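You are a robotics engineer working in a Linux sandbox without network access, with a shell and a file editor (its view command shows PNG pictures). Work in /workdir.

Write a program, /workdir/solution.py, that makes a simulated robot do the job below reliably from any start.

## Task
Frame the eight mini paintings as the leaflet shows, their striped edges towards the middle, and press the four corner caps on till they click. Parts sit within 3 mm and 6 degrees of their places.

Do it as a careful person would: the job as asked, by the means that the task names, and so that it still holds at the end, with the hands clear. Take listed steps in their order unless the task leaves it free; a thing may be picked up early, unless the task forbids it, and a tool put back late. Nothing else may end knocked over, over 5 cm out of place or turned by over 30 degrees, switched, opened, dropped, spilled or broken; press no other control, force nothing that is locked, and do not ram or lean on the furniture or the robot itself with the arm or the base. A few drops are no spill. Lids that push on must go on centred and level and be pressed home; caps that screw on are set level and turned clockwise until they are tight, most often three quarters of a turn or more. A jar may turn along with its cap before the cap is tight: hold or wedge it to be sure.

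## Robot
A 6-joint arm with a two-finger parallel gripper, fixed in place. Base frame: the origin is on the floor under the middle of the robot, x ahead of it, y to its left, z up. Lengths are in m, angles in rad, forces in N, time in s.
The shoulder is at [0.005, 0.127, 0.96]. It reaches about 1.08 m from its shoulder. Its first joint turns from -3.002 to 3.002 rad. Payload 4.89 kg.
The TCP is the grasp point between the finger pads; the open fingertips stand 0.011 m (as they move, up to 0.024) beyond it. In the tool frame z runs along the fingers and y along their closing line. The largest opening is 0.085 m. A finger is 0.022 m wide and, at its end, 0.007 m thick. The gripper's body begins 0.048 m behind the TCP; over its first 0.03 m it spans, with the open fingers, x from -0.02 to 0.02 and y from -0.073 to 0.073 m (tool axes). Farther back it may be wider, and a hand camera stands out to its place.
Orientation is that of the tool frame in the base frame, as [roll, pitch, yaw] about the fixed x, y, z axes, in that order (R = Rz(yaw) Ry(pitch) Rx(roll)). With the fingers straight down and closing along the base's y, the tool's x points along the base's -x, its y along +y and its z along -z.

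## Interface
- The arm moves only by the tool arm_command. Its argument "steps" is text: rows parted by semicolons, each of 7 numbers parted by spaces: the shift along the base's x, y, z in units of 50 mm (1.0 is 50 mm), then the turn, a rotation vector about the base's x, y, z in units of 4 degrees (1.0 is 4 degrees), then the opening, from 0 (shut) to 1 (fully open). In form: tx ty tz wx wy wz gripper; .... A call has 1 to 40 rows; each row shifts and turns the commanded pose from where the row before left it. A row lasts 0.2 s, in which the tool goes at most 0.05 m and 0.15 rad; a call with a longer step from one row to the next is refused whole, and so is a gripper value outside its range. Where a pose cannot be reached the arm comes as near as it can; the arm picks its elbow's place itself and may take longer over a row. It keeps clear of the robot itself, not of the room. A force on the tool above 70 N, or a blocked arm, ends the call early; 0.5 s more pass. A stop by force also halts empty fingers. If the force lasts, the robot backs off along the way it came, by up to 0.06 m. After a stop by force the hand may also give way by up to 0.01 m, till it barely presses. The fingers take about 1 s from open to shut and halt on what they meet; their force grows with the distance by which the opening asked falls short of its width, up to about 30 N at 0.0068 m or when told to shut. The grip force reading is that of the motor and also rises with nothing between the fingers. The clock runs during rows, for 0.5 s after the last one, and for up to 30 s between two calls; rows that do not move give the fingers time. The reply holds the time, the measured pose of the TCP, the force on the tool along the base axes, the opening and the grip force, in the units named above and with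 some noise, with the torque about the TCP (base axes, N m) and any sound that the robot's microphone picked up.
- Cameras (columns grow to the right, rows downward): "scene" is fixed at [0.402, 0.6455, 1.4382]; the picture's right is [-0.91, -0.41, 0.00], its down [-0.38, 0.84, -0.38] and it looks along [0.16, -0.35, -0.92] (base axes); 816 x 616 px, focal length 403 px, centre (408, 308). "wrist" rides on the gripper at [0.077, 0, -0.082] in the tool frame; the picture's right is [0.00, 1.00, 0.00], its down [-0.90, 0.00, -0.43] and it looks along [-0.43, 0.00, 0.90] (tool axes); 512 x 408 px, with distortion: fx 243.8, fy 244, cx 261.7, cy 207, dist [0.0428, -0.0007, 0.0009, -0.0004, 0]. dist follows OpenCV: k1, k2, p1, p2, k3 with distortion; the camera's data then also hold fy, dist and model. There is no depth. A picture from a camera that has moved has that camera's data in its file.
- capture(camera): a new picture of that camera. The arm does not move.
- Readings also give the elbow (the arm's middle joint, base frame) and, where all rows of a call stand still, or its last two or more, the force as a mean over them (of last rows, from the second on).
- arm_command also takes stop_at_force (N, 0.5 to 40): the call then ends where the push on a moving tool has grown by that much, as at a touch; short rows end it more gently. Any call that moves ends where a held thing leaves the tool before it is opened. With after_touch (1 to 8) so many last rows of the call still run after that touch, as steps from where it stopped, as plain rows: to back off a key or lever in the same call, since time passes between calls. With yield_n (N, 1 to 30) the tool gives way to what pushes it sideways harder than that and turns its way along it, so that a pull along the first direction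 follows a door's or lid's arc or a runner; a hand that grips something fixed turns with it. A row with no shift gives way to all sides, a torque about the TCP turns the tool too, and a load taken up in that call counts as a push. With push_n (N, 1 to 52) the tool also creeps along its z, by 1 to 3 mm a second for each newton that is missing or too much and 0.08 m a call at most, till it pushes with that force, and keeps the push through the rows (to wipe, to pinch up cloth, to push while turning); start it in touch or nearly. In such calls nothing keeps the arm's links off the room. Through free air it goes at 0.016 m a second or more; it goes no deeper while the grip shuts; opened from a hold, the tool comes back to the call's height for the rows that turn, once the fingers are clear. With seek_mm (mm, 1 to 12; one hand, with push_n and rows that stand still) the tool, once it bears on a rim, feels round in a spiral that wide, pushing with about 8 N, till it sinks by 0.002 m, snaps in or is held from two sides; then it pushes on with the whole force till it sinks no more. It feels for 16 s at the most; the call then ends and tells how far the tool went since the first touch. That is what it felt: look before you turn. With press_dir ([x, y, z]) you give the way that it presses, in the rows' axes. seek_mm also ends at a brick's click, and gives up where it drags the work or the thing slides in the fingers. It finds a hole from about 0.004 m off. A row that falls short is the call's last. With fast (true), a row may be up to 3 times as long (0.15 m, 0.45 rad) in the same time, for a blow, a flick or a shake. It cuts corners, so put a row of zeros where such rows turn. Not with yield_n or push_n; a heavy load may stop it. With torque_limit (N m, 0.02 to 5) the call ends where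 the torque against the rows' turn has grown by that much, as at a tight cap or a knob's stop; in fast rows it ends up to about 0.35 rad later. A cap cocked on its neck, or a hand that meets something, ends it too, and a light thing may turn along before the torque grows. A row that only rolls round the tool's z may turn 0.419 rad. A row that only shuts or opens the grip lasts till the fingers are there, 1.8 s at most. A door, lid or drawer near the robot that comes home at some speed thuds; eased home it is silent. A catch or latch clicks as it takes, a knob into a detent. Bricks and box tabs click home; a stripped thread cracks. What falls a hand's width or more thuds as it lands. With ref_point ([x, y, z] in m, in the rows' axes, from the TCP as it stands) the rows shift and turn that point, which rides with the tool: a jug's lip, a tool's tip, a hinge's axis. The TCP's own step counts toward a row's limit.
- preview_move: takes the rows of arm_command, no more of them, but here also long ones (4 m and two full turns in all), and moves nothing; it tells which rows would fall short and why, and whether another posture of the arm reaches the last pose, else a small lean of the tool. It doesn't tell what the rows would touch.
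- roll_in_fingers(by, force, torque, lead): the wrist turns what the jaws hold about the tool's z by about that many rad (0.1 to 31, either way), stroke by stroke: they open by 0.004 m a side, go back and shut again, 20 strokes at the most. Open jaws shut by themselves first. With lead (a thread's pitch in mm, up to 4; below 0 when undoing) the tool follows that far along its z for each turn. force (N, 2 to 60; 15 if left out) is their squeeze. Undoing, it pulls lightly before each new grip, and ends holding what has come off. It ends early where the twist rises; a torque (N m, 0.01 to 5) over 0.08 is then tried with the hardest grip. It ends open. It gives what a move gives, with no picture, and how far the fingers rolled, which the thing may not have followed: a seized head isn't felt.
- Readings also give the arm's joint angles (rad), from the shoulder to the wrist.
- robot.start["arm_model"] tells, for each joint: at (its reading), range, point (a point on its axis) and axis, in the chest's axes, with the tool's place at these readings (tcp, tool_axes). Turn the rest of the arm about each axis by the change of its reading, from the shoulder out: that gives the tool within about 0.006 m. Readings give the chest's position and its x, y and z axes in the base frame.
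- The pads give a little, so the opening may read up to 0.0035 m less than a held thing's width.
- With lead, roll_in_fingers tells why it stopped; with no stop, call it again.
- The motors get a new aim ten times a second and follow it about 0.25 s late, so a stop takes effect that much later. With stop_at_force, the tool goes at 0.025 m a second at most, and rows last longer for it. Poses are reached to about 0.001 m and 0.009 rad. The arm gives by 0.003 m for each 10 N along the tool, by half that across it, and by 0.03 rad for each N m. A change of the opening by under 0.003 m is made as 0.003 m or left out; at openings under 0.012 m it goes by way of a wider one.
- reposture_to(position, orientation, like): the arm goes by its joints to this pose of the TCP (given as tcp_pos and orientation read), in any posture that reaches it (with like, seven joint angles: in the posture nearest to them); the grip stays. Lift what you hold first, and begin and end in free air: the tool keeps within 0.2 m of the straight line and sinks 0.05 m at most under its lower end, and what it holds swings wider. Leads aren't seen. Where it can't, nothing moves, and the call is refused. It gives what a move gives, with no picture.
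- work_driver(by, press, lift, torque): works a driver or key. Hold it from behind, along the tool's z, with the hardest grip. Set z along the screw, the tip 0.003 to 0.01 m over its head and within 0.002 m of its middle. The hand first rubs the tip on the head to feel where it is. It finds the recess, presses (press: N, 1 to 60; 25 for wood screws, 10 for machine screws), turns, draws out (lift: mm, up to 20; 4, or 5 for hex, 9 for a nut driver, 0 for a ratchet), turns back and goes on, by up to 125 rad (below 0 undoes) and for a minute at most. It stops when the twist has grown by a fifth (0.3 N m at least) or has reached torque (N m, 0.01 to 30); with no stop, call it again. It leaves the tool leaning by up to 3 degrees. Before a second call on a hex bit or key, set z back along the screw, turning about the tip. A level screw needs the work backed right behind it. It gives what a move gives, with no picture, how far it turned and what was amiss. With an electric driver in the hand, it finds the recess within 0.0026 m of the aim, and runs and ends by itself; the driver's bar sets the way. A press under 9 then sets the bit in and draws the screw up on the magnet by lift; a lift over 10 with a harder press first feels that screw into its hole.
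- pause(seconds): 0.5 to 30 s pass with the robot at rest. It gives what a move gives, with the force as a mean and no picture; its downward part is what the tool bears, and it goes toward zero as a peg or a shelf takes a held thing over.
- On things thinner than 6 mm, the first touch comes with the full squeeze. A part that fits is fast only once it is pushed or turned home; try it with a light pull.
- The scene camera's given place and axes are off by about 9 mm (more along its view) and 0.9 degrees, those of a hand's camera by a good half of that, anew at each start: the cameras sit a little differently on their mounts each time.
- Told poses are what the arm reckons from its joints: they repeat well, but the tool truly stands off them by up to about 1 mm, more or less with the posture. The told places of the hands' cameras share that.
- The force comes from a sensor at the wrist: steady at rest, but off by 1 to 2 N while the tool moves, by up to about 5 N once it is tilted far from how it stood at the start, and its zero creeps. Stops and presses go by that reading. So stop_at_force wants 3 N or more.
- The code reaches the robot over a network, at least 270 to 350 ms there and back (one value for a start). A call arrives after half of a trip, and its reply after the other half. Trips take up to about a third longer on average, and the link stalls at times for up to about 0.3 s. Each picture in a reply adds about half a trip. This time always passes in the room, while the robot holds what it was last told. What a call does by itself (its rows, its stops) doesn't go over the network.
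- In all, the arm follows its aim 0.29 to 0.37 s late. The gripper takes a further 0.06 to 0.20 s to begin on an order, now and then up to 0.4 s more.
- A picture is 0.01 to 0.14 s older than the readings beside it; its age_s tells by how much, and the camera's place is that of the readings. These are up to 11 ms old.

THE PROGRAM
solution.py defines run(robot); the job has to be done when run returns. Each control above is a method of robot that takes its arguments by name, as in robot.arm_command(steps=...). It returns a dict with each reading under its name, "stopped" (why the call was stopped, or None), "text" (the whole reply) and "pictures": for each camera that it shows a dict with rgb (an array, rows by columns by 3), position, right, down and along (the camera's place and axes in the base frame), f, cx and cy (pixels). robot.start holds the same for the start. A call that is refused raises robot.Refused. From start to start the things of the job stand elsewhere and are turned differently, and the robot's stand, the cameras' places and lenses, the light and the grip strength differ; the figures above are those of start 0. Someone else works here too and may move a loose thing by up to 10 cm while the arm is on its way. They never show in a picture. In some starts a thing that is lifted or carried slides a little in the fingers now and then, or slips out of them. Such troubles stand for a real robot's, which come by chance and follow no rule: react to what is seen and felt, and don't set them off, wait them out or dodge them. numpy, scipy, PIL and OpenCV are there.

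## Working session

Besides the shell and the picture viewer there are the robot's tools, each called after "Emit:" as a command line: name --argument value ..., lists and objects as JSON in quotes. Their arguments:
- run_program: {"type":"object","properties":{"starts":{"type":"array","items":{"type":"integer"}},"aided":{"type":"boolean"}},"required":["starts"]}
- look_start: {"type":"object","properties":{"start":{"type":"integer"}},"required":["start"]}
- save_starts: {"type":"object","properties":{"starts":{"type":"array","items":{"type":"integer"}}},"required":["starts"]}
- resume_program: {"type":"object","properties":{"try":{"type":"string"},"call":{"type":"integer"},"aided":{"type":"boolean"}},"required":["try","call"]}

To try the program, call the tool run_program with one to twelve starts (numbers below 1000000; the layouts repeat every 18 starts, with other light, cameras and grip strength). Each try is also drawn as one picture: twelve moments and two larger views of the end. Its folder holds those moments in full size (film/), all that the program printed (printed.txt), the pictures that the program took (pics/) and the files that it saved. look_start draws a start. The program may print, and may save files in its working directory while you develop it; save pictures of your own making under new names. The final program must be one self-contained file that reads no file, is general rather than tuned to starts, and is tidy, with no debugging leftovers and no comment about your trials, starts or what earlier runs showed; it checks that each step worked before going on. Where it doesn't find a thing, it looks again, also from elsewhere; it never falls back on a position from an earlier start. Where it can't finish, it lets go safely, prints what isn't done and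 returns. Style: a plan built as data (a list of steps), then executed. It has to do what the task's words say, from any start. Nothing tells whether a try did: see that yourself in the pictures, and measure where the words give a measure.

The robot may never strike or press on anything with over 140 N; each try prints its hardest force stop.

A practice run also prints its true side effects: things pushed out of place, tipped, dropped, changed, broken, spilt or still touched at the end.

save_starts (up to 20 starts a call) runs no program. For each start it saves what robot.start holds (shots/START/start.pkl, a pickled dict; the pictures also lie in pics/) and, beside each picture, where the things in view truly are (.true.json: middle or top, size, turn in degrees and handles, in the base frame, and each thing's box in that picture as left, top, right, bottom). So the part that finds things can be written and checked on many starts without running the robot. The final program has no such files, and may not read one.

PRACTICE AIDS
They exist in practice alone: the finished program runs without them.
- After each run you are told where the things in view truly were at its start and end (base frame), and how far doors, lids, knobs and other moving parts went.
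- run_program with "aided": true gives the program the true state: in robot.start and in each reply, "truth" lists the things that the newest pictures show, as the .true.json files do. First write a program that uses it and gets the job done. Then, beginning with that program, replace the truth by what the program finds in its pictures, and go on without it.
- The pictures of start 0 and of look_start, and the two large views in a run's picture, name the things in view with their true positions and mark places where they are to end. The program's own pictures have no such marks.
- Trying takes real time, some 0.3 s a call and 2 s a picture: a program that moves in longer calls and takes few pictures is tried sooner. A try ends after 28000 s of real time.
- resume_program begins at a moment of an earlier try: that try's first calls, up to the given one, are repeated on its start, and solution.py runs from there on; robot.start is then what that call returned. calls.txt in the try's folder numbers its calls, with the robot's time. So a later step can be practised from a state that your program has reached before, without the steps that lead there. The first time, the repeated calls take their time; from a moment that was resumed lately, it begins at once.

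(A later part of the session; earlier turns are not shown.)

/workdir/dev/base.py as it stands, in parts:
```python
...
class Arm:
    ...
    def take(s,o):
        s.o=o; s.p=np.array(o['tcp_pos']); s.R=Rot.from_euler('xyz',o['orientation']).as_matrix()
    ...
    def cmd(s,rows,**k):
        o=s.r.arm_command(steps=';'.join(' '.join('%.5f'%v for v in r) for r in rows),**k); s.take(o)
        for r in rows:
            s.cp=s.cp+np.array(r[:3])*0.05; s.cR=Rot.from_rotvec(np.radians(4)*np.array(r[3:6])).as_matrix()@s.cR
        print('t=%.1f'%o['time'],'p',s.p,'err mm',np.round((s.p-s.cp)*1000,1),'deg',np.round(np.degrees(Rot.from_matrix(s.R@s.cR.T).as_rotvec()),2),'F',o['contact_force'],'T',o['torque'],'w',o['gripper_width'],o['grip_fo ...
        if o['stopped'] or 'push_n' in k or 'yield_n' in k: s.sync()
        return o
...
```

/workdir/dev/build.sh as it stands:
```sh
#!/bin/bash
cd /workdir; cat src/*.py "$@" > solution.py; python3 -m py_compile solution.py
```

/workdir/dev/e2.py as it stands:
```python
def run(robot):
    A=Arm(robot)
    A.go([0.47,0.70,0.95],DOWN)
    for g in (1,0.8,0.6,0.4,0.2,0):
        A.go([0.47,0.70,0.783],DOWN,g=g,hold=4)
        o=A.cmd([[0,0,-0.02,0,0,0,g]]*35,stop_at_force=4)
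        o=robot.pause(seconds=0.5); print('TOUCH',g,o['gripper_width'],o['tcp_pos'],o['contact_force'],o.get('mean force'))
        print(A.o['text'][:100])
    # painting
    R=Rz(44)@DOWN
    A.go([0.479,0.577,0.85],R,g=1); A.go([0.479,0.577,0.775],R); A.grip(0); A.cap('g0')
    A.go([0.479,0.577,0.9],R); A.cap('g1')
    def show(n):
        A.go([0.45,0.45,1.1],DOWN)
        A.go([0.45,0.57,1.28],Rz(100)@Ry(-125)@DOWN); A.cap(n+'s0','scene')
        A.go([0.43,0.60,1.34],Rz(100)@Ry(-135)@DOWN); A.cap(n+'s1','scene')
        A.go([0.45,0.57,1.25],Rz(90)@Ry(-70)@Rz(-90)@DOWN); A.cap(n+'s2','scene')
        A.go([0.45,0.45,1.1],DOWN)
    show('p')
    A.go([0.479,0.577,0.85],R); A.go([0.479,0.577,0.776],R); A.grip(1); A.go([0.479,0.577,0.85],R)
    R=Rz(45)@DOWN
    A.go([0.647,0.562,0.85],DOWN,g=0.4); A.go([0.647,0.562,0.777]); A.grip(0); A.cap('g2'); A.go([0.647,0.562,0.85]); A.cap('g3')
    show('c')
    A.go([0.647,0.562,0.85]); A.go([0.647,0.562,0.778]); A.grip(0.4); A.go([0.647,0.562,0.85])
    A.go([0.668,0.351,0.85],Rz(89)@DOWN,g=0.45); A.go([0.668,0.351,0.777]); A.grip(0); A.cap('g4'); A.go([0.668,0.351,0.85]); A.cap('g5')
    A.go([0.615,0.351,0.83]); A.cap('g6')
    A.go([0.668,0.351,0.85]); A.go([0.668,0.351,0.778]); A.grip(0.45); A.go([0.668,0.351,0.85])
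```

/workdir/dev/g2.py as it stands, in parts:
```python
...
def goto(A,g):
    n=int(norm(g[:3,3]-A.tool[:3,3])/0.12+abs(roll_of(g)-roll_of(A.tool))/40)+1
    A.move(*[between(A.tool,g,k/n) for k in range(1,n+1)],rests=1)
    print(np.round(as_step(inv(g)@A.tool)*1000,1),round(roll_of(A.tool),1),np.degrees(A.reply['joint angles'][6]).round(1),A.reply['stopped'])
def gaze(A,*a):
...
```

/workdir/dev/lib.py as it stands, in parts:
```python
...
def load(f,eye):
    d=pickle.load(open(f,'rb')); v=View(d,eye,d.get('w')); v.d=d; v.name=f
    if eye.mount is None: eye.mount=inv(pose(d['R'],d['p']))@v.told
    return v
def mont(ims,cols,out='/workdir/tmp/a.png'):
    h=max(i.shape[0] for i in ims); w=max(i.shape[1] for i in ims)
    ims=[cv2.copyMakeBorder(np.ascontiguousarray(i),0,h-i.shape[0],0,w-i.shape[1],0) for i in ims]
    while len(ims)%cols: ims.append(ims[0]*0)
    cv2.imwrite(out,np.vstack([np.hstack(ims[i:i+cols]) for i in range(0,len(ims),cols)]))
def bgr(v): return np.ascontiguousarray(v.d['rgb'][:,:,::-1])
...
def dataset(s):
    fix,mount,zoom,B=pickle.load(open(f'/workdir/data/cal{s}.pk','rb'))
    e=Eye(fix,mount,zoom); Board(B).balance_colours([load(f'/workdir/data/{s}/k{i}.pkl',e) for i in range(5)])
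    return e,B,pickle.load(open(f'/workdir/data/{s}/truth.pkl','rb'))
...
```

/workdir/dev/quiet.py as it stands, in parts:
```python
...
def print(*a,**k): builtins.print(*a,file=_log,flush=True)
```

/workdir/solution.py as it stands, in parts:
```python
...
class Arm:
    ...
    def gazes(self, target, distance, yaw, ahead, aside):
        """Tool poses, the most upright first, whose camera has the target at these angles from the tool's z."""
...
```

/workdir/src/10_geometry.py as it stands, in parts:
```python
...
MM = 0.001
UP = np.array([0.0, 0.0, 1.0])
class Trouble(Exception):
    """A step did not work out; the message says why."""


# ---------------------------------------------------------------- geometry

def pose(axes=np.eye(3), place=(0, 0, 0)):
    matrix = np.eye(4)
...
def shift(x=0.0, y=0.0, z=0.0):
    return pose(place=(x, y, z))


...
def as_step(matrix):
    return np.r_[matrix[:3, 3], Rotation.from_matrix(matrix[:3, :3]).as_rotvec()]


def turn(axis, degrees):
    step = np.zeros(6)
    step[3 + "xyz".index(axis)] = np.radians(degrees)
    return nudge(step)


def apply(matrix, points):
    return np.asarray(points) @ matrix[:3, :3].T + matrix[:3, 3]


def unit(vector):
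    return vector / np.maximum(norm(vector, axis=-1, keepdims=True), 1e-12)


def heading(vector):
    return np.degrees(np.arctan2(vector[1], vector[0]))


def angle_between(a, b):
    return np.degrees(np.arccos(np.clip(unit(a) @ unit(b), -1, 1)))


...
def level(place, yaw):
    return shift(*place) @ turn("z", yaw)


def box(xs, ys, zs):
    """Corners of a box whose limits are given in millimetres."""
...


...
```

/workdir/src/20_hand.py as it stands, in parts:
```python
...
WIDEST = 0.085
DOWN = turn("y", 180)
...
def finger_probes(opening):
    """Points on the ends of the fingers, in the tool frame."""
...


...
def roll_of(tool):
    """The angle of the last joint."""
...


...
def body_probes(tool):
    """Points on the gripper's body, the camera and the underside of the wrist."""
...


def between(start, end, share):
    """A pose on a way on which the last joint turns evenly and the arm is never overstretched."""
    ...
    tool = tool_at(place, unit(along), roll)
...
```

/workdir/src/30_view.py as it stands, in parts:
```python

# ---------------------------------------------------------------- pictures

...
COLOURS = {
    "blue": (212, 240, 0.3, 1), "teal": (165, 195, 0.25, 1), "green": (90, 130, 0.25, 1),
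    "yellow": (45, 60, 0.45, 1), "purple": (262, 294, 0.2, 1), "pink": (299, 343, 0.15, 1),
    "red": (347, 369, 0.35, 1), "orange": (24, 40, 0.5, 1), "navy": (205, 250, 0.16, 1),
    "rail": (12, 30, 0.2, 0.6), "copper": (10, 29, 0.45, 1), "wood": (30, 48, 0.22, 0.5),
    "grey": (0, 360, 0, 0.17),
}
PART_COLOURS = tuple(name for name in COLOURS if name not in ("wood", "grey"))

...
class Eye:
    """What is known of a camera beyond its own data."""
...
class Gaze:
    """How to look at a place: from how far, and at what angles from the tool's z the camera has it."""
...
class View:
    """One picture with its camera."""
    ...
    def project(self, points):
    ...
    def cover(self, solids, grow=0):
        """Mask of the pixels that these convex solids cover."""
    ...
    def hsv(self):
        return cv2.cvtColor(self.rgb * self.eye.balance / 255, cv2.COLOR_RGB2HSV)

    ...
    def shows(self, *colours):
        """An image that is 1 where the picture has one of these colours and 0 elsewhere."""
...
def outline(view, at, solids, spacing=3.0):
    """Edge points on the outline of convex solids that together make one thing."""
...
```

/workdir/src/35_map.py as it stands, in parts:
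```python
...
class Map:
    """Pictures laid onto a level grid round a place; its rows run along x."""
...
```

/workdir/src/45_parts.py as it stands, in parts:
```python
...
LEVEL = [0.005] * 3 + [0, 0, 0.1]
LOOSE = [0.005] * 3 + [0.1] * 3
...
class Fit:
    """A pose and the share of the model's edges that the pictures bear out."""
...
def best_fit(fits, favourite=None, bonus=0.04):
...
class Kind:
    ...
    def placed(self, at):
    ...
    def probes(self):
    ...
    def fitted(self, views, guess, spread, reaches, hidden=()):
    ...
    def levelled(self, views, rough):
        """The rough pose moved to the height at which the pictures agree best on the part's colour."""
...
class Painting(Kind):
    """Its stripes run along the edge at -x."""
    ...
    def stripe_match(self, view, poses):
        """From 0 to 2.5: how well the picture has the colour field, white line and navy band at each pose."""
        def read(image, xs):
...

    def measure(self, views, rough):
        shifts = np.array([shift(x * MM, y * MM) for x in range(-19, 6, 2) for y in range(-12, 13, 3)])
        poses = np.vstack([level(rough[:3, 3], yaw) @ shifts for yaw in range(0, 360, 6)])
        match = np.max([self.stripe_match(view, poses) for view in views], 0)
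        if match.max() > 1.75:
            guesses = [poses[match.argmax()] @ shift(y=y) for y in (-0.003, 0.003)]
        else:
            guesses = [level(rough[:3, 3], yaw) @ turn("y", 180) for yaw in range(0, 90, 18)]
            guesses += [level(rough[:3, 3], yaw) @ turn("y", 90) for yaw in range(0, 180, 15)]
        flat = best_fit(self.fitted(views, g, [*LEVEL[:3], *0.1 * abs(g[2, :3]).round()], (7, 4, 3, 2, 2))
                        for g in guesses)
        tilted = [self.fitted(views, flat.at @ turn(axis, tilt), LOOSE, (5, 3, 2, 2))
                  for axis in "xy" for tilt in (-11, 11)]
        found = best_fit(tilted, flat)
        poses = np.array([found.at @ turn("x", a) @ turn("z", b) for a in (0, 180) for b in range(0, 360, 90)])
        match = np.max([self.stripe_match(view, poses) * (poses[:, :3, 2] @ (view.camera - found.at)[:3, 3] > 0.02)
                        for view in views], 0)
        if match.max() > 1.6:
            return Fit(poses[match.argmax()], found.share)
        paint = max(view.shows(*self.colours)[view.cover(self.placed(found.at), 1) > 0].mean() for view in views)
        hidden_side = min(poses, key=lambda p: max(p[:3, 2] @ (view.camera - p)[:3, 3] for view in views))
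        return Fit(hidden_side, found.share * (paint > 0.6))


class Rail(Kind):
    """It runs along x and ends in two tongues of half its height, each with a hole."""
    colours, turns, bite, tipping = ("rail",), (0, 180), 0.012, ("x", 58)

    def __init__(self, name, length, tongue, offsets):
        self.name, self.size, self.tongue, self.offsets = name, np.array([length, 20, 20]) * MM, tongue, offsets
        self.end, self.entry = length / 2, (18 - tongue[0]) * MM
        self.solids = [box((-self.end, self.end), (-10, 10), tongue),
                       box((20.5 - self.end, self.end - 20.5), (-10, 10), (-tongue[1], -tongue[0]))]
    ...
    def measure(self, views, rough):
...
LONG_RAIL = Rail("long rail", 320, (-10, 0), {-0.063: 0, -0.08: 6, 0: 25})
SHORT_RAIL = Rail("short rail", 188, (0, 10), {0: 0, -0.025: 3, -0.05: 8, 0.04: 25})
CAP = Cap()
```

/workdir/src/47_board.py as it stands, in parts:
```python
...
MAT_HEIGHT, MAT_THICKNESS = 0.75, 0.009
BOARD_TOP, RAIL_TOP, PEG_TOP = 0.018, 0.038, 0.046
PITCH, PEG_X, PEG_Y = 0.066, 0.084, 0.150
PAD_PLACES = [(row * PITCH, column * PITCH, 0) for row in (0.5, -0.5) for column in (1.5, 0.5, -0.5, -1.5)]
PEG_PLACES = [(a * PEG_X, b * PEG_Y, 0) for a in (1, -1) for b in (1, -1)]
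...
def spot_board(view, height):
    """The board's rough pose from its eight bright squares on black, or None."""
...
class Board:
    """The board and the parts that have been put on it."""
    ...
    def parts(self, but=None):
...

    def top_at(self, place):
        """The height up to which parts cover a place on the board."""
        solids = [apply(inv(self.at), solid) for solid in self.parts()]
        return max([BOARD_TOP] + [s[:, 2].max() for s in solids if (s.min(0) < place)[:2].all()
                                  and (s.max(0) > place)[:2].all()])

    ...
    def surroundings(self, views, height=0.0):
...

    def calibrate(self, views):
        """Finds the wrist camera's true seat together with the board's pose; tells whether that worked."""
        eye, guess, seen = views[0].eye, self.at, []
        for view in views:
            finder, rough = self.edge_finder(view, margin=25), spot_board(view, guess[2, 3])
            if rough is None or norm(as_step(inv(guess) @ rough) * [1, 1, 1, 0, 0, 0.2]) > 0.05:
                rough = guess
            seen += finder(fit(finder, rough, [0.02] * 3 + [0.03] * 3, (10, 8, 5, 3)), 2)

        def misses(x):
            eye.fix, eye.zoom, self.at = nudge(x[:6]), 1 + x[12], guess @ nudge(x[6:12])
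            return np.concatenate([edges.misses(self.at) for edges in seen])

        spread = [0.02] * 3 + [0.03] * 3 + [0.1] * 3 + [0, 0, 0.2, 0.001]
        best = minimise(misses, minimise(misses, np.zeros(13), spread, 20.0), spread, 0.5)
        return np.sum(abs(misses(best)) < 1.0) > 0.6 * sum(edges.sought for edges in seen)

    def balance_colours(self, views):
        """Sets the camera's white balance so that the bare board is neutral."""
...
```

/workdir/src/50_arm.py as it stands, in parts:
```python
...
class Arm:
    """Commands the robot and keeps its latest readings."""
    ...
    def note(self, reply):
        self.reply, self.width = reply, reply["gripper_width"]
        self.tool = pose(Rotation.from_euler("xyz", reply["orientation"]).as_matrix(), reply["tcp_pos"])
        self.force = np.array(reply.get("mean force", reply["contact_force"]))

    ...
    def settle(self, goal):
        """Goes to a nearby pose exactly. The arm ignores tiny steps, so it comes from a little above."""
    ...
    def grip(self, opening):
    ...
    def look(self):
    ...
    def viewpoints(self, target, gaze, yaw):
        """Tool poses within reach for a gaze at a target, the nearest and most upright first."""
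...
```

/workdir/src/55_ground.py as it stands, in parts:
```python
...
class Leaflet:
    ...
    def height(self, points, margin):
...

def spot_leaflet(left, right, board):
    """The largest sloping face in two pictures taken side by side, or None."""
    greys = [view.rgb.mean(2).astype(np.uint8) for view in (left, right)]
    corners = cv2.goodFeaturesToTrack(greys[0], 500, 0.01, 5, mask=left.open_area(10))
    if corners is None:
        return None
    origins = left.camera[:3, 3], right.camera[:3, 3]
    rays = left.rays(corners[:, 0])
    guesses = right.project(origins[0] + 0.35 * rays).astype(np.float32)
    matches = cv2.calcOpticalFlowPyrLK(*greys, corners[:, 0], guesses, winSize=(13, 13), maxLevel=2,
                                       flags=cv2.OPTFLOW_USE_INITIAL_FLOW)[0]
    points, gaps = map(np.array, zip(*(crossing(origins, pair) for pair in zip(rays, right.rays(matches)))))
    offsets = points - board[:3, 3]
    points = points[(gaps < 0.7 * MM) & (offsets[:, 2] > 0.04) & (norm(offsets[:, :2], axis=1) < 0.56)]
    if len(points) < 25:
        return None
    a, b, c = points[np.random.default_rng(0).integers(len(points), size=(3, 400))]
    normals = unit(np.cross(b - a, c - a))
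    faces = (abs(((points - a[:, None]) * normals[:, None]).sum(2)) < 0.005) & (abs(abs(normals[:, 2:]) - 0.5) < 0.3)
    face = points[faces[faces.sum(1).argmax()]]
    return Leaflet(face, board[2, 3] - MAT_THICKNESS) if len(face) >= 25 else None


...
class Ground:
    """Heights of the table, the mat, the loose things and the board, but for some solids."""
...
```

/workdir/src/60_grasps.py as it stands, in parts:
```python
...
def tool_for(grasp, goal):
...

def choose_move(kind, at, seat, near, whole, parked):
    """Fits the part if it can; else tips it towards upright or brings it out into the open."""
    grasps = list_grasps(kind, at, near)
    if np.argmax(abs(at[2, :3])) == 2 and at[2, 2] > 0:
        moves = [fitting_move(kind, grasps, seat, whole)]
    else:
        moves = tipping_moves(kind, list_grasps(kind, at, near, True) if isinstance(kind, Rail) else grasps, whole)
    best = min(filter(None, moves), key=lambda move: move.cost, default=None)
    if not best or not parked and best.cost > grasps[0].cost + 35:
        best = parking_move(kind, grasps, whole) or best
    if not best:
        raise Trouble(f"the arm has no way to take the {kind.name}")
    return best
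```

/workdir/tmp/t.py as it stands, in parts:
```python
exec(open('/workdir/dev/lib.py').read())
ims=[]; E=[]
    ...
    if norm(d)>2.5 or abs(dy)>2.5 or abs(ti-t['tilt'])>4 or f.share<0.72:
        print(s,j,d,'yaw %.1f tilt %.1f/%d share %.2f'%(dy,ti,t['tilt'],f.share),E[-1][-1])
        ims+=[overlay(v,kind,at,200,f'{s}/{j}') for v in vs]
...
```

```bash
cd /workdir && python3 - <<'E'
p='/workdir/src/45_parts.py'; s=open(p).read()
s=s.replace('''    def measure(self, views, rough):
        shifts = ''','''    def measure(self, views, rough):
        rough = shift(z=-0.008) @ rough
        shifts = ''')
open(p,'w').write(s)
exec(open('/workdir/dev/lib.py').read())
e,B,T=dataset(29); vs=[load(f'/workdir/data/29/{n}.pkl',e) for n in ('t6_0','t6_1','t6_2','o8','o9','o0')]
print(e.balance)
for v in vs: print(np.median(v.read(v.hsv,np.array(T[6]['centre'])+box((-5,0,5),(-5,0,5),(8,))),0),np.median(v.read(v.rgb,np.array(T[6]['centre'])+box((-5,0,5),(-5,0,5),(8,))),0))
mont([bgr(v) for v in vs],3,'tmp/c.png')
for s in [*range(18),19,20,23,24,27,29,30,32,35]:
    e,B,T=dataset(s); o=[]
    for j in range(1,9):
        at=level(T[j]['centre'],T[j]['yaw']+(90 if j<5 else -90))
        v=load(f'/workdir/data/{s}/t{j}_0.pkl',e); h=v.read(v.hsv,apply(at,box(range(-2,20,2),range(-18,18,2),(8,)))); h[:,0]=(h[:,0]-12)%360+12
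        h=np.median(h,0); o.append('%3d/%2d'%(h[0],h[1]*100))
    print(s,*o,e.balance)
E
export OMP_NUM_THREADS=1; python3 tmp/t.py tmp/a.png 19 20 23 24 27 & python3 tmp/t.py tmp/b.png 29 30 32 35; wait
```

```text
[0.95 0.99 1.07]
[253.69   0.12   1.02] [253.18 233.21 242.16]
[283.35   0.23   0.94] [249.8  197.91 224.7 ]
[285.72   0.12   0.97] [253.23 214.56 231.88]
[280.99   0.2    1.  ] [250.96 205.94 237.51]
[220.25   0.12   1.07] [254.06 254.1  253.87]
[34.3   0.36  0.85] [228.9  186.58 131.64]
0 222/75 181/77 111/64  52/91 270/62 331/42 358/74  28/69 [1.03 0.99 0.98]
1 223/72 181/72 112/58  51/77 271/62 331/43 360/74  28/86 [1.01 1.01 0.99]
2 223/73 182/75 110/65  53/89 270/62 324/37 361/76  32/60 [0.91 1.   1.1 ]
3 224/72 182/73 109/63  51/76 271/61 328/40 360/77  32/57 [0.98 0.99 1.03]
4 223/75 180/74 111/60  52/89 271/61 327/39 358/79  26/84 [0.97 1.   1.03]
5 226/58 183/72 110/61  52/87 270/60 306/26 360/77  30/66 [0.91 1.   1.11]
6 224/75 182/77 110/64  51/78 269/64 327/44 359/80  28/80 [0.92 0.98 1.11]
7 224/68 180/63 110/63  51/75 270/60 333/48 361/66  31/76 [0.96 1.   1.04]
8 227/56 182/75 110/64  54/86 270/62 330/45 359/76  36/50 [0.92 1.   1.08]
9 223/75 180/76 110/64  53/82 271/62 333/44 361/69  27/77 [1.01 1.01 0.98]
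10 223/74 181/75 111/66  52/90 270/56 330/42 360/79  28/89 [0.99 0.98 1.02]
11 226/58 177/58 108/62  52/90 271/62 330/36 359/77  28/80 [0.98 0.99 1.03]
12 224/70 182/70 109/62  51/87 271/59 317/33 360/76  27/51 [0.98 1.   1.03]
13 226/61 183/74 109/64  52/91 270/63 329/43 360/81  28/84 [0.92 0.98 1.11]
14 224/70 180/62 110/64  51/87 271/50 331/44 360/77  29/79 [0.94 1.01 1.05]
15 223/75 181/75 112/54  52/91 269/52 332/44 360/70  29/77 [0.95 1.01 1.05]
16 224/75 184/66 110/65  52/82 270/62 323/41 359/84  29/82 [0.9  0.99 1.14]
17 223/77 182/79 110/66  53/90 271/64 326/42 360/80  29/79 [0.88 1.01 1.14]
19 224/71 182/80 118/30  57/69 269/60 330/48 359/71  31/88 [0.91 1.02 1.09]
20 225/66 182/78 112/64  52/82 270/60 326/40 360/73  32/57 [0.98 0.99 1.03]
23 226/59 182/82 112/64  52/84 268/57 329/48 360/74  28/89 [0.94 1.   1.06]
24 224/72 181/77 110/64  51/76 270/60 330/44 359/74  28/83 [0.97 1.01 1.02]
27 223/72 181/75 112/64  58/65 269/61 326/29 359/72  27/73 [0.94 0.98 1.09]
29 224/67 182/64 111/61  59/62 269/61 260/12 358/75  29/79 [0.95 0.99 1.07]
30 224/70 182/75 112/62  54/72 270/59 326/40 359/73  28/80 [0.98 0.99 1.04]
32 223/73 180/64 113/64  53/81 269/53 329/44 358/77  30/79 [0.96 1.   1.04]
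35 223/74 182/80 112/65  54/79 269/58 330/47 359/75  28/75 [0.94 0.98 1.08]
29 1 [ 1.05 -0.67 -2.52] yaw 0.6 tilt 16.0/15 share 0.69 1.0000000000000009
29 6 none
30 13 [-1.16  0.03  0.42] yaw 0.0 tilt 180.0/180 share 0.68 1.0000000000000009
35 5 [-0.87 -0.98 -4.54] yaw -0.7 tilt 6.7/13 share 0.63 9.000000000000007
[-0.    0.03 -0.3   0.01  0.    0.88  4.  ] [0.5  0.35 0.72 0.31 0.88 0.06 2.85] 9.554128885269165
20 8 [ 4.24  2.16 -8.03] yaw -0.3 tilt 0.0/0 share 0.60 -3.0000000000000027
23 13 [0.44 0.3  0.71] yaw 0.0 tilt 180.0/180 share 0.67 1.0000000000000009
[ 0.01  0.15 -0.3   0.    0.    0.87  5.  ] [0.77 0.53 0.95 0.44 0.33 0.05 3.1 ] 9.737008333206177
```

View /workdir/tmp/c.png

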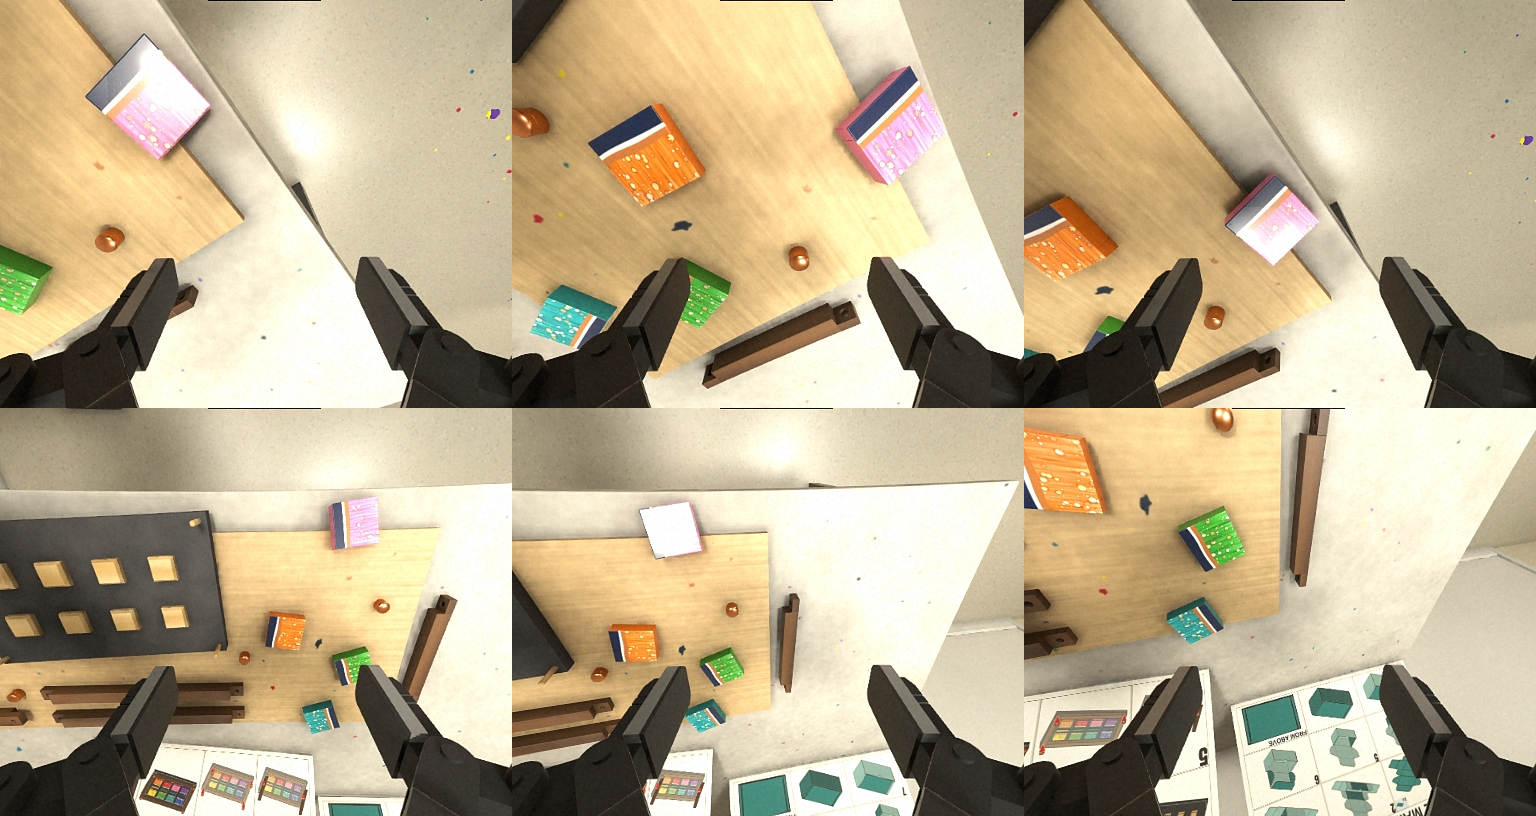

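```bash
cd /workdir && python3 - <<'E'
p='/workdir/src/30_view.py'; s=open(p).read()
s=s.replace("return cv2.cvtColor(self.rgb * self.eye.balance / 255, cv2.COLOR_RGB2HSV)","balanced = np.minimum(self.rgb * self.eye.balance, 252 * self.eye.balance.min())\n        return cv2.cvtColor(balanced / 255, cv2.COLOR_RGB2HSV)")
s=s.replace('"pink": (299, 343, 0.15, 1)','"pink": (295, 343, 0.09, 1)').replace('"purple": (262, 294, 0.2, 1)','"purple": (258, 290, 0.2, 1)').replace('"yellow": (45, 60, 0.45, 1)','"yellow": (46, 68, 0.45, 1)')
s=s.replace('''PART_COLOURS = tuple(name for name in COLOURS if name not in ("wood", "grey"))''','''PAINTS = ("blue", "teal", "green", "yellow", "purple", "pink", "red", "orange")
PART_COLOURS = PAINTS + ("navy", "rail", "copper")''')
open(p,'w').write(s)
p='/workdir/src/45_parts.py'; s=open(p).read()
a=s.index("    def measure(self, views, rough):\n        rough = shift(z=-0.008)"); b=s.index("class Rail")
s=s[:a]+'''    def guesses(self, views, rough):
        """Level poses to start from: face up if the stripes show, else face down or on edge."""
        shifts = np.array([shift(x * MM, y * MM, -0.005) for x in range(-19, 6, 2) for y in range(-12, 13, 3)])
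        poses = np.vstack([level(rough[:3, 3], yaw) @ shifts for yaw in range(0, 360, 6)])
        match = np.array([self.stripe_match(view, poses) for view in views])
        clearest, best = np.unravel_index(match.argmax(), match.shape)
        if match.max() < 1.7:
            return [level(rough[:3, 3] - 0.006 * UP, yaw) @ turn("y", 180) for yaw in range(0, 90, 18)] + \\
                   [level(rough[:3, 3], yaw) @ turn("y", 90) for yaw in range(0, 180, 15)]
        sight = unit((poses[best] - views[clearest].camera)[:3, 3])
        poses = np.array([shift(*sight * depth * MM) @ poses[best] @ shift(y=y * MM)
                          for depth in range(-16, 17, 2) for y in range(-4, 5)])
        best = poses[sum(self.stripe_match(view, poses) for view in views).argmax()]
        return [shift(z=z) @ best for z in (0, -0.004, 0.004)]

    def colour_at(self, views, at):
        """The paint at a pose, judged by its richest pixels, since glare pales and shifts it."""
        def amount(colour):
            return sum((view.shows(colour) * view.hsv[..., 1] ** 3)[view.cover([field], -1) > 0].sum() for view in views)

        field = apply(at, box((-6, 25), (-25, 25), (-8, 8)))
        return max(PAINTS + ("wood", "rail"), key=amount)

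    def measure(self, views, rough):
        flat = best_fit(self.fitted(views, guess, [*LEVEL[:3], *0.1 * abs(guess[2, :3]).round()], (6, 4, 3, 2, 2))
                        for guess in self.guesses(views, rough))
        found = flat if flat.share > 0.88 else best_fit(
            [self.fitted(views, flat.at @ turn("z", way) @ turn("x", 13) @ turn("z", -way), LOOSE, (4, 3, 2, 2))
             for way in range(0, 360, 45)], flat)
        poses = np.array([found.at @ turn("x", a) @ turn("z", b) for a in (0, 180) for b in range(0, 360, 90)])
        facing = np.array([poses[:, :3, 2] @ unit((view.camera - found.at)[:3, 3]) for view in views])
        match = (np.array([self.stripe_match(view, poses) for view in views]) * (facing > 0.15)).max(0)
        at = poses[match.argmax() if match.max() > 1.6 else facing.max(0).argmin()]
        return Fit(at, found.share * (self.colour_at(views, at) in self.colours))


'''+s[b:]
s=s.replace("[field]","[painted]").replace("field = apply","painted = apply")
open(p,'w').write(s)
E
cat > src/70_job.py <<'E'


# ---------------------------------------------------------------- looking and getting about

CRUISE = 0.062          # the hand and its load travel at least this far above the mat
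BOARD_GAZES = (Gaze(0.20, 15), Gaze(0.20, 15, bank=28), Gaze(0.17, yaw=90), Gaze(0.16, 10, yaw=155),
               Gaze(0.20, 15, bank=-28), Gaze(0.17, yaw=-90), Gaze(0.16, 10, yaw=-20))


class Workplace:
    """The arm together with what it knows of the table."""

    def __init__(self, robot):
        self.robot, self.arm = robot, Arm(robot)
        self.board = self.leaflet = None
        self.held, self.in_hand = None, None
        self.overview, self.taken, self.surveys = [], [], 0

    @property
    def held_at(self):
        return self.arm.tool @ self.in_hand

    def load(self):
        return self.held.placed(self.held_at) if self.held else []

    def lift_needed(self, tool):
        """How far a tool pose has to rise to be clear of everything on the table."""
        points = [body_probes(tool), apply(tool, finger_probes(self.arm.width))]
        if self.held:
            points.append(apply(tool @ self.in_hand, self.held.probes()))
        points = np.vstack(points)
        floor = (self.board.at[2, 3] if self.board else MAT_HEIGHT) + CRUISE
        if self.leaflet:
            floor = np.maximum(floor, self.leaflet.height(points, 0.02))
        return max((floor - points[:, 2]).max(), 0.0)

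    def travel(self, goal):
        """Goes up and across to the goal, or to the lowest clear pose above it."""
        start = self.arm.tool
        count = int(norm((goal - start)[:3, 3]) / 0.036 + abs(roll_of(goal) - roll_of(start)) / 15) + 1
        way = [between(start, goal, k / count) for k in range(count + 1)]
        lifts = np.array([self.lift_needed(tool) for tool in way])
        lifts[1:-1] = np.max([lifts[:-2], lifts[1:-1], lifts[2:]], 0)
        way = [between(tool, shift(z=lift) @ tool, 1) for tool, lift in zip(way, lifts)]
        if self.arm.move(*way[:1] * (2 if lifts[0] else 0), *way[1:], rests=1):
            raise Trouble(f"the arm was stopped on its way: {self.arm.reply['stopped']}")

    def look_at(self, target, gazes, yaw=0.0):
        """A picture for each of the gazes that the arm can take."""
        if not self.held:
            self.arm.opening = WIDEST
        views = []
        for gaze in gazes:
            tool = next((t for t in self.arm.viewpoints(target, gaze, yaw) if not self.lift_needed(t)), None)
            if tool is not None:
                self.travel(tool)
                views.append(self.arm.look())
        return views

    def rough_boards(self):
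        """Rough poses of the board: from the fixed camera, then from the hand high over the table."""
        yield spot_board(View(self.robot.capture(camera="scene")["pictures"]["scene"], Eye()), MAT_HEIGHT)
        for x, y in product((0.5, 0.7), (0.25, 0.5, 0.0, -0.25)):
            self.travel(shift(x, y, 1.08) @ DOWN)
            yield spot_board(self.arm.look(), MAT_HEIGHT)

    def find_board(self):
        for rough in self.rough_boards():
            if rough is not None:
                self.travel(shift(*rough[:2, 3], 1.05) @ DOWN)
                closer = spot_board(self.arm.look(), MAT_HEIGHT)
                if closer is not None:
                    board = Board(closer)
                    views = self.look_at(closer[:3, 3] + BOARD_TOP * UP, BOARD_GAZES)
                    if len(views) > 4 and board.calibrate(views):
                        board.balance_colours(views)
                        self.board = board
                        return
        raise Trouble("the backing board was not found")

    def find_leaflet(self):
        for aside in (0.0, 0.12, -0.12):
            views = []
            for y in (aside - 0.025, aside + 0.025):
                self.travel(shift(*self.board.at[:3, 3] + (0.02, y, 0.27)) @ turn("y", -55) @ DOWN)
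                views.append(self.arm.look())
            self.leaflet = spot_leaflet(*views, self.board.at)
            if self.leaflet:
                return

    def follow_board(self, views):
        """Updates the board's pose; looks for the board anew where the pictures do not bear it out."""
        found = self.board.fitted(views, self.board.at, self.load())
        for gaze in (Gaze(0.27, 12), Gaze(0.33, 8, 15), Gaze(0.33, 16, -15)):
            if found.share > 0.5:
                break
            for view in self.look_at(self.board.at[:3, 3], [gaze]):
                guesses = (self.board.at, spot_board(view, self.board.at[2, 3]))
                found = best_fit(self.board.fitted([view], guess, self.load(), (8, 5, 3, 2, 2))
                                 for guess in guesses if guess is not None)
        if found.share < 0.4:
            raise Trouble("the backing board is no longer to be seen")
        self.board.at = found.at

    def survey(self):
        """Takes pictures of the whole work area, each time from other places."""
        rows = ((-0.04, 0.16), (0.0, 0.2), (-0.08, 0.12))[self.surveys % 3]
        columns = np.linspace(-0.44, 0.44, 5) + (0.0, 0.07, -0.05)[self.surveys % 3]
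        places = [(rows[1], y, 0) for y in columns] + [(rows[0], y, 0) for y in columns[::-1]]
        self.overview = [view for place in places
                         for view in self.look_at(self.board.at[:3, 3] + place, [Gaze(0.33, 14)])]
        self.taken, self.surveys = [], self.surveys + 1
        self.follow_board(self.overview)

    def on_table(self, at):
        return not self.leaflet or self.leaflet.height(at[:3, 3], 0) < self.board.at[2, 3] + 0.02

    def spots(self, kind, views, make_map, without):
        """Likely places of a part: from the pictures together, then from each by itself."""
        for group in [views] + [[view] for view in views]:
            yield from filter(self.on_table, kind.spot(make_map(group), without))

    def examine(self, kind, rough):
        """Takes close-ups of a place and gives the pose of the part there or nearby, and the pictures."""
        for _ in range(3):
            middle = np.array([*rough[:2, 3], self.board.at[2, 3] + 0.01])
            views = self.look_at(middle, kind.gazes, kind.facing(rough))
            if len(views) < 2:
                break
            half, elsewhere = [kind.size[0] / 2 + 0.13] * 2, []
            for spot in self.spots(kind, views, lambda group: Map(group, middle, half), self.board.lookalikes(kind)):
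                if norm(spot[:3, 3] - middle) > 0.03:
                    elsewhere.append(spot)
                    continue
                found = kind.measure(views, kind.levelled(views, spot))
                if found.share > 0.6 and not self.board.holds(kind, found.at):
                    return found.at, views
                break
            if not elsewhere:
                break
            rough = elsewhere[0]
        return None

    def locate(self, kind, last_seen):
        """Finds a loose part: where it was last seen, then by the overview, then by new overviews."""
        found = last_seen is not None and self.examine(kind, last_seen)
        for fresh in (False, True, True, True):
            if found:
                break
            if fresh:
                self.survey()
            tried = []
            for spot in self.spots(kind, self.overview, lambda group: self.board.surroundings(group, 0.01),
                                   self.board.lookalikes(kind) + self.taken):
                if all(norm(spot[:3, 3] - place) > 0.025 for place in tried):
                    found = self.examine(kind, spot)
                    tried.append(spot[:3, 3])
                if found or len(tried) == (5 if fresh else 1):
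                    break
        if not found:
            raise Missing(f"no loose {kind.name} was found")
        return found


# ---------------------------------------------------------------- handling the parts

class Framer(Workplace):
    """Picks parts up, puts them in their seats and checks the result."""

    def pick(self, kind, at, grasp):
        arm, tool = self.arm, grasp.tool
        arm.opening = grasp.width + SLACK
        self.travel(tool @ shift(z=-STAND_OFF))
        arm.move(tool @ shift(z=-STAND_OFF), rests=1)
        seen = kind.fitted([arm.look()], at, [0.0003] * 3 + [0.003] * 3, (4, 2))
        if seen.share < 0.4 or norm((seen.at - at)[:3, 3]) > 0.004:
            raise Trouble(f"the {kind.name} is no longer where it was")
        if arm.move(tool, stride=0.004, stop_at_force=6) and norm((arm.tool - tool)[:3, 3]) > 0.003:
            raise Trouble(f"the fingers met something above the {kind.name}")
        arm.grip(0)
        self.taken += kind.placed(at)
        if abs(arm.width - grasp.width) > 0.003:
            arm.grip(grasp.width + SLACK)
            raise Trouble(f"the fingers did not close squarely on the {kind.name}")
        self.held, self.in_hand = kind, inv(tool) @ grasp.frame @ grasp.part
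        self.in_hand[(0, 2), 3] = (inv(arm.tool) @ at)[(0, 2), 3]

    def feel_load(self):
        if self.held and self.arm.width < 0.008:
            self.held = None

    def check_load(self, view):
        """Measures how the part lies in the fingers; it can only slide and swing between the pads."""
        closing = abs(self.in_hand[1, :3]) > 0.7
        spread = [*np.where(closing, 0.0002, 0.002), *np.where(closing, 0.02, 0.002)]
        seen = self.held.fitted([view], self.held_at, spread, (5, 3, 2, 2))
        if seen.share < 0.7:
            guesses = [self.arm.tool @ shift(x, 0, z) @ turn("y", swing) @ self.in_hand
                       for x, z, swing in product((-0.005, 0, 0.005), (0, 0.004), (-10, 0, 10))]
            seen = best_fit([self.held.fitted([view], g, spread, (7, 4, 3, 2)) for g in guesses], seen, 0.08)
        if seen.share < 0.45:
            raise Trouble(f"the {self.held.name} cannot be made out in the fingers")
        self.in_hand = inv(self.arm.tool) @ seen.at

    def let_go(self):
        """Opens the fingers a little and draws them back."""
        arm = self.arm
        self.held, arm.opening = None, min(arm.width + RELEASE, WIDEST)
        arm.move(shift(z=abs(arm.tool[2, 1]) * RELEASE / 2) @ arm.tool, rests=4)
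        arm.move(arm.tool @ shift(z=-0.015), stride=0.005)
        self.travel(arm.tool @ shift(z=-0.01))

    def set_down(self, goal):
        tool = goal @ inv(self.in_hand)
        self.travel(tool)
        if self.arm.move(shift(z=0.006) @ tool, stride=0.005, stop_at_force=6):
            raise Trouble(f"the place for the {self.held.name} is not free")
        self.arm.move(shift(z=-0.0005) @ tool, stride=0.001, stop_at_force=4)
        self.let_go()

    def insert(self, step, goal):
        arm, kind = self.arm, step.kind
        seat = inv(self.board.at) @ goal
        self.travel(goal @ inv(self.in_hand))
        for _ in range(3):
            view = arm.look()
            self.check_load(view)
            self.follow_board([view])
            tool = self.board.at @ seat @ inv(self.in_hand)
            hover = shift(z=kind.entry + 0.004) @ tool
            if norm((arm.tool - tool)[:2, 3]) > 0.005:
                self.travel(tool)
            arm.move(hover, stride=0.01, rests=1)
            arm.settle(hover)
            arm.move(shift(z=-0.002) @ tool, stride=0.0024, stop_at_force=12)
            self.feel_load()
            if not self.held:
                raise Trouble(f"the {kind.name} slipped out of the fingers")
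            if (arm.tool - tool)[2, 3] < 0.003:
                return self.let_go()
            arm.move(shift(z=0.015) @ hover, stride=0.005, rests=1)
        raise Trouble(f"the {kind.name} does not go into its seat")

    def sits(self, step):
        """Looks whether the step's part lies in its seat."""
        kind, seat = step.kind, self.board.at @ step.seat
        views = self.look_at(seat[:3, 3], kind.gazes[::2], kind.facing(seat))
        if step not in self.board.steps:
            self.board.steps.append(step)
        self.follow_board(views)
        seat = self.board.at @ step.seat
        seen = kind.fitted(views, seat, LOOSE, (4, 3, 2, 2))
        miss = as_step(inv(seat) @ seen.at)
        print("sits", kind.name, miss[:3] * 1000, np.degrees(miss[3:]), round(seen.share, 2))
        return True

    def fit_part(self, step):
        kind, last_seen, parked = step.kind, None, False
        for _ in range(5):
            try:
                at, views = self.locate(kind, last_seen)
                last_seen, itself = at, kind.placed(at)
                near = Ground(views, self.board, self.leaflet, itself)
                whole = Ground(self.overview, self.board, self.leaflet, self.taken + itself)
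                move = choose_move(kind, at, self.board.at @ step.seat, near, whole, parked)
                self.pick(kind, at, move.grasp)
                last_seen = move.goal
                if not move.final:
                    self.set_down(move.goal)
                    parked = True
                    continue
                self.insert(step, move.goal)
                if self.sits(step):
                    return
            except Trouble as trouble:
                print(f"{kind.name}: {trouble}")
                self.let_go()
        raise Trouble(f"the {kind.name} could not be fitted")
E
cat > src/80_plan.py <<'E'


# ---------------------------------------------------------------- the plan

@dataclass(eq=False)
class Step:
    kind: Kind
    seat: np.ndarray


PAINTING_STEPS = [Step(Painting(colour), level((x, y, BOARD_TOP + 0.008), 0 if x > 0 else 180))
                  for colour, (x, y, _) in zip(PAINTS, PAD_PLACES)]
RAIL_STEPS = [Step(LONG_RAIL, level((x, 0, BOARD_TOP + 0.01), 90)) for x in (PEG_X, -PEG_X)] + \
             [Step(SHORT_RAIL, level((0, y, BOARD_TOP + 0.01), 0)) for y in (PEG_Y, -PEG_Y)]
CAP_STEPS = [Step(CAP, level((x, y, RAIL_TOP + 0.0075), 0)) for x, y, _ in PEG_PLACES]


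def run(robot):
    framer = Framer(robot)
    framer.find_board()
    framer.find_leaflet()
    for steps in (PAINTING_STEPS, RAIL_STEPS, CAP_STEPS):
        framer.survey()
        for step in steps:
            framer.fit_part(step)
E
python3 - <<'E'
p='/workdir/src/47_board.py'; s=open(p).read()
s=s.replace('''    def top_at(self, place):''','''    def lookalikes(self, kind):
        """The fitted parts that could be taken for a loose one of this kind."""
        return self.parts() if kind is CAP else [s for step in self.steps if step.kind.colours == kind.colours
                                                 for s in step.kind.placed(self.at @ step.seat)]

    def holds(self, kind, at):
        return any(step.kind is kind and norm((self.at @ step.seat - at)[:3, 3]) < 0.008 for step in self.steps)

    def top_at(self, place):''')
open(p,'w').write(s)
p='/workdir/src/10_geometry.py'; s=open(p).read()
s=s.replace('''says why."""
''','''says why."""


class Missing(Exception):
    """A thing was not found, even after looking again from elsewhere."""
''')
open(p,'w').write(s)
E
cat > dev/trace.py <<'E'


# ---- development tracing
import pickle, builtins, traceback, time as _time
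np.set_printoptions(precision=2,suppress=True,linewidth=220)
_log=open('log.txt','w'); _state={'n':0,'t':0,'k':0}
def print(*a,**k): builtins.print('[%d %.0fs]'%(_state['n'],_state['t']),*a,file=_log,flush=True)
def _p(at): return '(%.4f %.4f %.4f yaw %.1f tilt %.1f)'%(*at[:3,3],heading(at[:3,0]),angle_between(at[:3,2],UP))
def _d(a,b):
    m=as_step(inv(a)@b); return '%s mm %s deg'%(m[:3]*1000,np.degrees(m[3:]))
def _overlay(v,solids,at,size=300):
    px=np.clip(v.project(np.vstack([apply(at,s) for s in solids])),0,[512,408]); c=(px.max(0)+px.min(0))/2; h=(px.max(0)-px.min(0)).max()/2*1.15+25
    k=size/2/h; A=np.array([[k,0,size/2-k*c[0]],[0,k,size/2-k*c[1]]])
    im=cv2.warpAffine(np.clip(v.rgb[...,::-1],0,255).astype(np.uint8),A,(size,size),flags=cv2.INTER_CUBIC)
    for p in v.project(apply(at,outline(v,at,solids,max(1.5,4/k)).points)):
        cv2.circle(im,tuple(np.round((A@[*p,1])*16).astype(int)),8,(0,255,0),-1,cv2.LINE_AA,4)
    return im
def _save(name,views,solids,at):
    ims=[_overlay(v,solids,at) for v in views]; cv2.putText(ims[0],'%d %s'%(_state['n'],name),(2,12),0,.45,(255,255,0),1)
    cv2.imwrite('dbg_%04d_%s.jpg'%(_state['n'],name),np.hstack(ims))
class _Rec:
    def __init__(s,r):
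        s.r=r; s.start=r.start; s.Refused=r.Refused; s.f=open('rec.pkl','wb'); pickle.dump(('start',{},dict(r.start)),s.f)
    def __getattr__(s,name):
        def call(**k):
            o=getattr(s.r,name)(**k); _state['n']+=1; _state['t']=o.get('time',_state['t'])
            pickle.dump((name,k,dict(o)),s.f); s.f.flush()
            extra={a:b for a,b in o.items() if a not in('time','tcp_pos','orientation','contact_force','torque','gripper_width','grip_force','stopped','text','pictures','joint angles','elbow','chest position','chest axes','truth','mean force')}
            if name!='capture' and (o['stopped'] or extra or k.get('stop_at_force',0)>6 or 'push_n' in k or norm(o['contact_force'])>6):
                print('   ',{a:b for a,b in k.items() if a!='steps'},o['tcp_pos'],'F',o['contact_force'],'T',o['torque'],'w',o['gripper_width'],o['stopped'],extra or '')
            return o
        return call
def _wrap(cls,name,after=None,before=None):
    f=getattr(cls,name) if cls else globals()[name]
    def g(*a,**k):
        b=before(*a,**k) if before else None
        r=f(*a,**k)
        if after: after(r,b,*a,**k)
        return r
    setattr(cls,name,g) if cls else globals().__setitem__(name,g)
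for _c in (Painting,Rail,Cap):
    _wrap(_c,'measure',lambda r,b,s,v,ro:(print('  measure',s.name,_p(r.at),'share %.2f'%r.share),_save('measure',v,s.solids,r.at)))
_wrap(Kind,'fitted',lambda r,b,s,v,g,*a,**k:_state.update(last=(r,s,v,g)))
_wrap(Board,'fitted',lambda r,b,s,v,g,*a,**k:(print('  board',_d(s.at,r.at),'share %.2f'%r.share,len(v))))
_wrap(Board,'calibrate',lambda r,b,s,v:print('calibrate',r,_p(s.at),_d(np.eye(4),v[0].eye.fix),v[0].eye.zoom))
_wrap(None,'spot_leaflet',lambda r,b,*a:print('leaflet',r and (_p(inv(r.frame)),r.slope,r.ridge,r.sides)))
_wrap(Workplace,'survey',None,lambda s:print('survey'))
_wrap(Workplace,'examine',None,lambda s,k,r,*a:print(' examine',k.name,_p(r)))
def _mv(r,b,*a):
    g=r.grasp; h=inv(g.frame)@g.tool
    print('  move final',r.final,'cost %.1f/%.1f'%(g.cost,r.cost),'lean %.0f'%np.degrees(np.arcsin(-h[2,0])),'tcp',h[:3,3]*1000,'roll %.0f/%.0f'%(roll_of(g.tool),roll_of(tool_for(g,r.goal))),'tooltilt %.0f/%.0f'%(angle_between(g.tool[:3,2],-UP),angle_between(tool_for(g,r.goal)[:3,2],-UP)),'goal',_p(r.goal),'cpu %.1f'%(_time.process_time()-b))
_wrap(None,'choose_move',_mv,lambda *a:_time.process_time())
def _pk(r,b,*a):
    f,s,v,g=_state['last']; print('  picked; precheck',_d(g,f.at),'share %.2f'%f.share,'w %.4f'%a[0].arm.width,a[0].arm.reply['grip_force'])
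_wrap(Framer,'pick',_pk)
def _cl(r,b,s,v):
    m=as_step(s.in_hand@inv(b)); print('  in hand',(s.in_hand-b)[:3,3]*1000,np.degrees(m[3:]),'share %.2f'%s.held.fitted([v],s.held_at,[0]*6,()).share); _save('hand',[v],s.held.solids,s.held_at)
_wrap(Framer,'check_load',_cl,lambda s,v:s.in_hand.copy())
_wrap(Framer,'fit_part',None,lambda s,st:print('=====',st.kind.name))
_wrap(Framer,'let_go',None,lambda s,*a:s.held and print('  let go at',(inv(s.board.at)@s.held_at)[:3,3]*1000))
_run=run
def run(robot):
    try: _run(robot if getattr(robot,'replay',False) is True else _Rec(robot))
    except Exception: print(traceback.format_exc()); builtins.print('EXC',traceback.format_exc()[-300:])
    print('cpu',_time.process_time())
E
sed -i "s/robot if getattr(robot,'replay',False) is True else _Rec(robot)/_Rec(robot)/" dev/trace.py
dev/build.sh dev/trace.py; export OMP_NUM_THREADS=1; python3 tmp/t.py tmp/a.png 19 20 23 24 27 & python3 tmp/t.py tmp/b.png 29 30 32 35; wait
python3 - <<'E'
exec(open('/workdir/dev/lib.py').read())
for s in range(18):
    e,B,T=dataset(s); d=pickle.load(open(f'/workdir/shots/{s}/start.pkl','rb')); t0=time.time()
    r=[spot_board(View(d['pictures']['scene'],Eye()),0.75)]+[spot_board(load(f'/workdir/data/{s}/{n}.pkl',e),0.75) for n in ('k0','k2','o0','o4')]
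    print(s,[None if a is None else int(norm((a-B)[:3,3])*1000) for a in r],round(time.time()-t0,1))
E
```

```text
30 13 [-1.16  0.03  0.42] yaw 0.0 tilt 180.0/180 share 0.68 1.0000000000000009
32 5 [-0.21 -3.91 -1.2 ] yaw -0.7 tilt 14.3/14 share 0.63 3.0000000000000027
[ 0.01  0.04 -0.29  0.01  0.    0.88  4.  ] [0.47 0.6  0.39 0.36 0.33 0.06 2.95] 10.60226058959961
23 13 [0.44 0.3  0.71] yaw 0.0 tilt 180.0/180 share 0.67 1.0000000000000009
[ 0.01  0.15 -0.3   0.    0.    0.87  6.  ] [0.6  0.48 0.33 0.44 0.31 0.04 3.18] 11.02926754951477
0 [19, 1, 65, None, None] 4.8
1 [5, 5, 1, None, None] 4.9
2 [16, 2, 3, None, None] 4.8
3 [5, 4, 65, None, None] 4.7
4 [3, 3, 62, None, None] 4.7
5 [17, 0, 65, None, None] 4.8
6 [12, 4, 2, None, None] 4.7
7 [14, 1, 65, None, None] 4.7
8 [4, 2, 63, None, None] 4.7
9 [4, 2, 63, None, 68] 4.7
10 [21, 2, 2, None, None] 4.7
11 [27, 2, 2, None, None] 4.7
12 [2, 3, 66, None, None] 4.8
13 [17, 5, 64, None, None] 4.7
14 [25, 1, 65, None, None] 4.8
15 [15, 4, 62, None, None] 4.8
16 [30, 4, 64, None, None] 4.8
17 [11, 4, 65, None, None] 4.7
```

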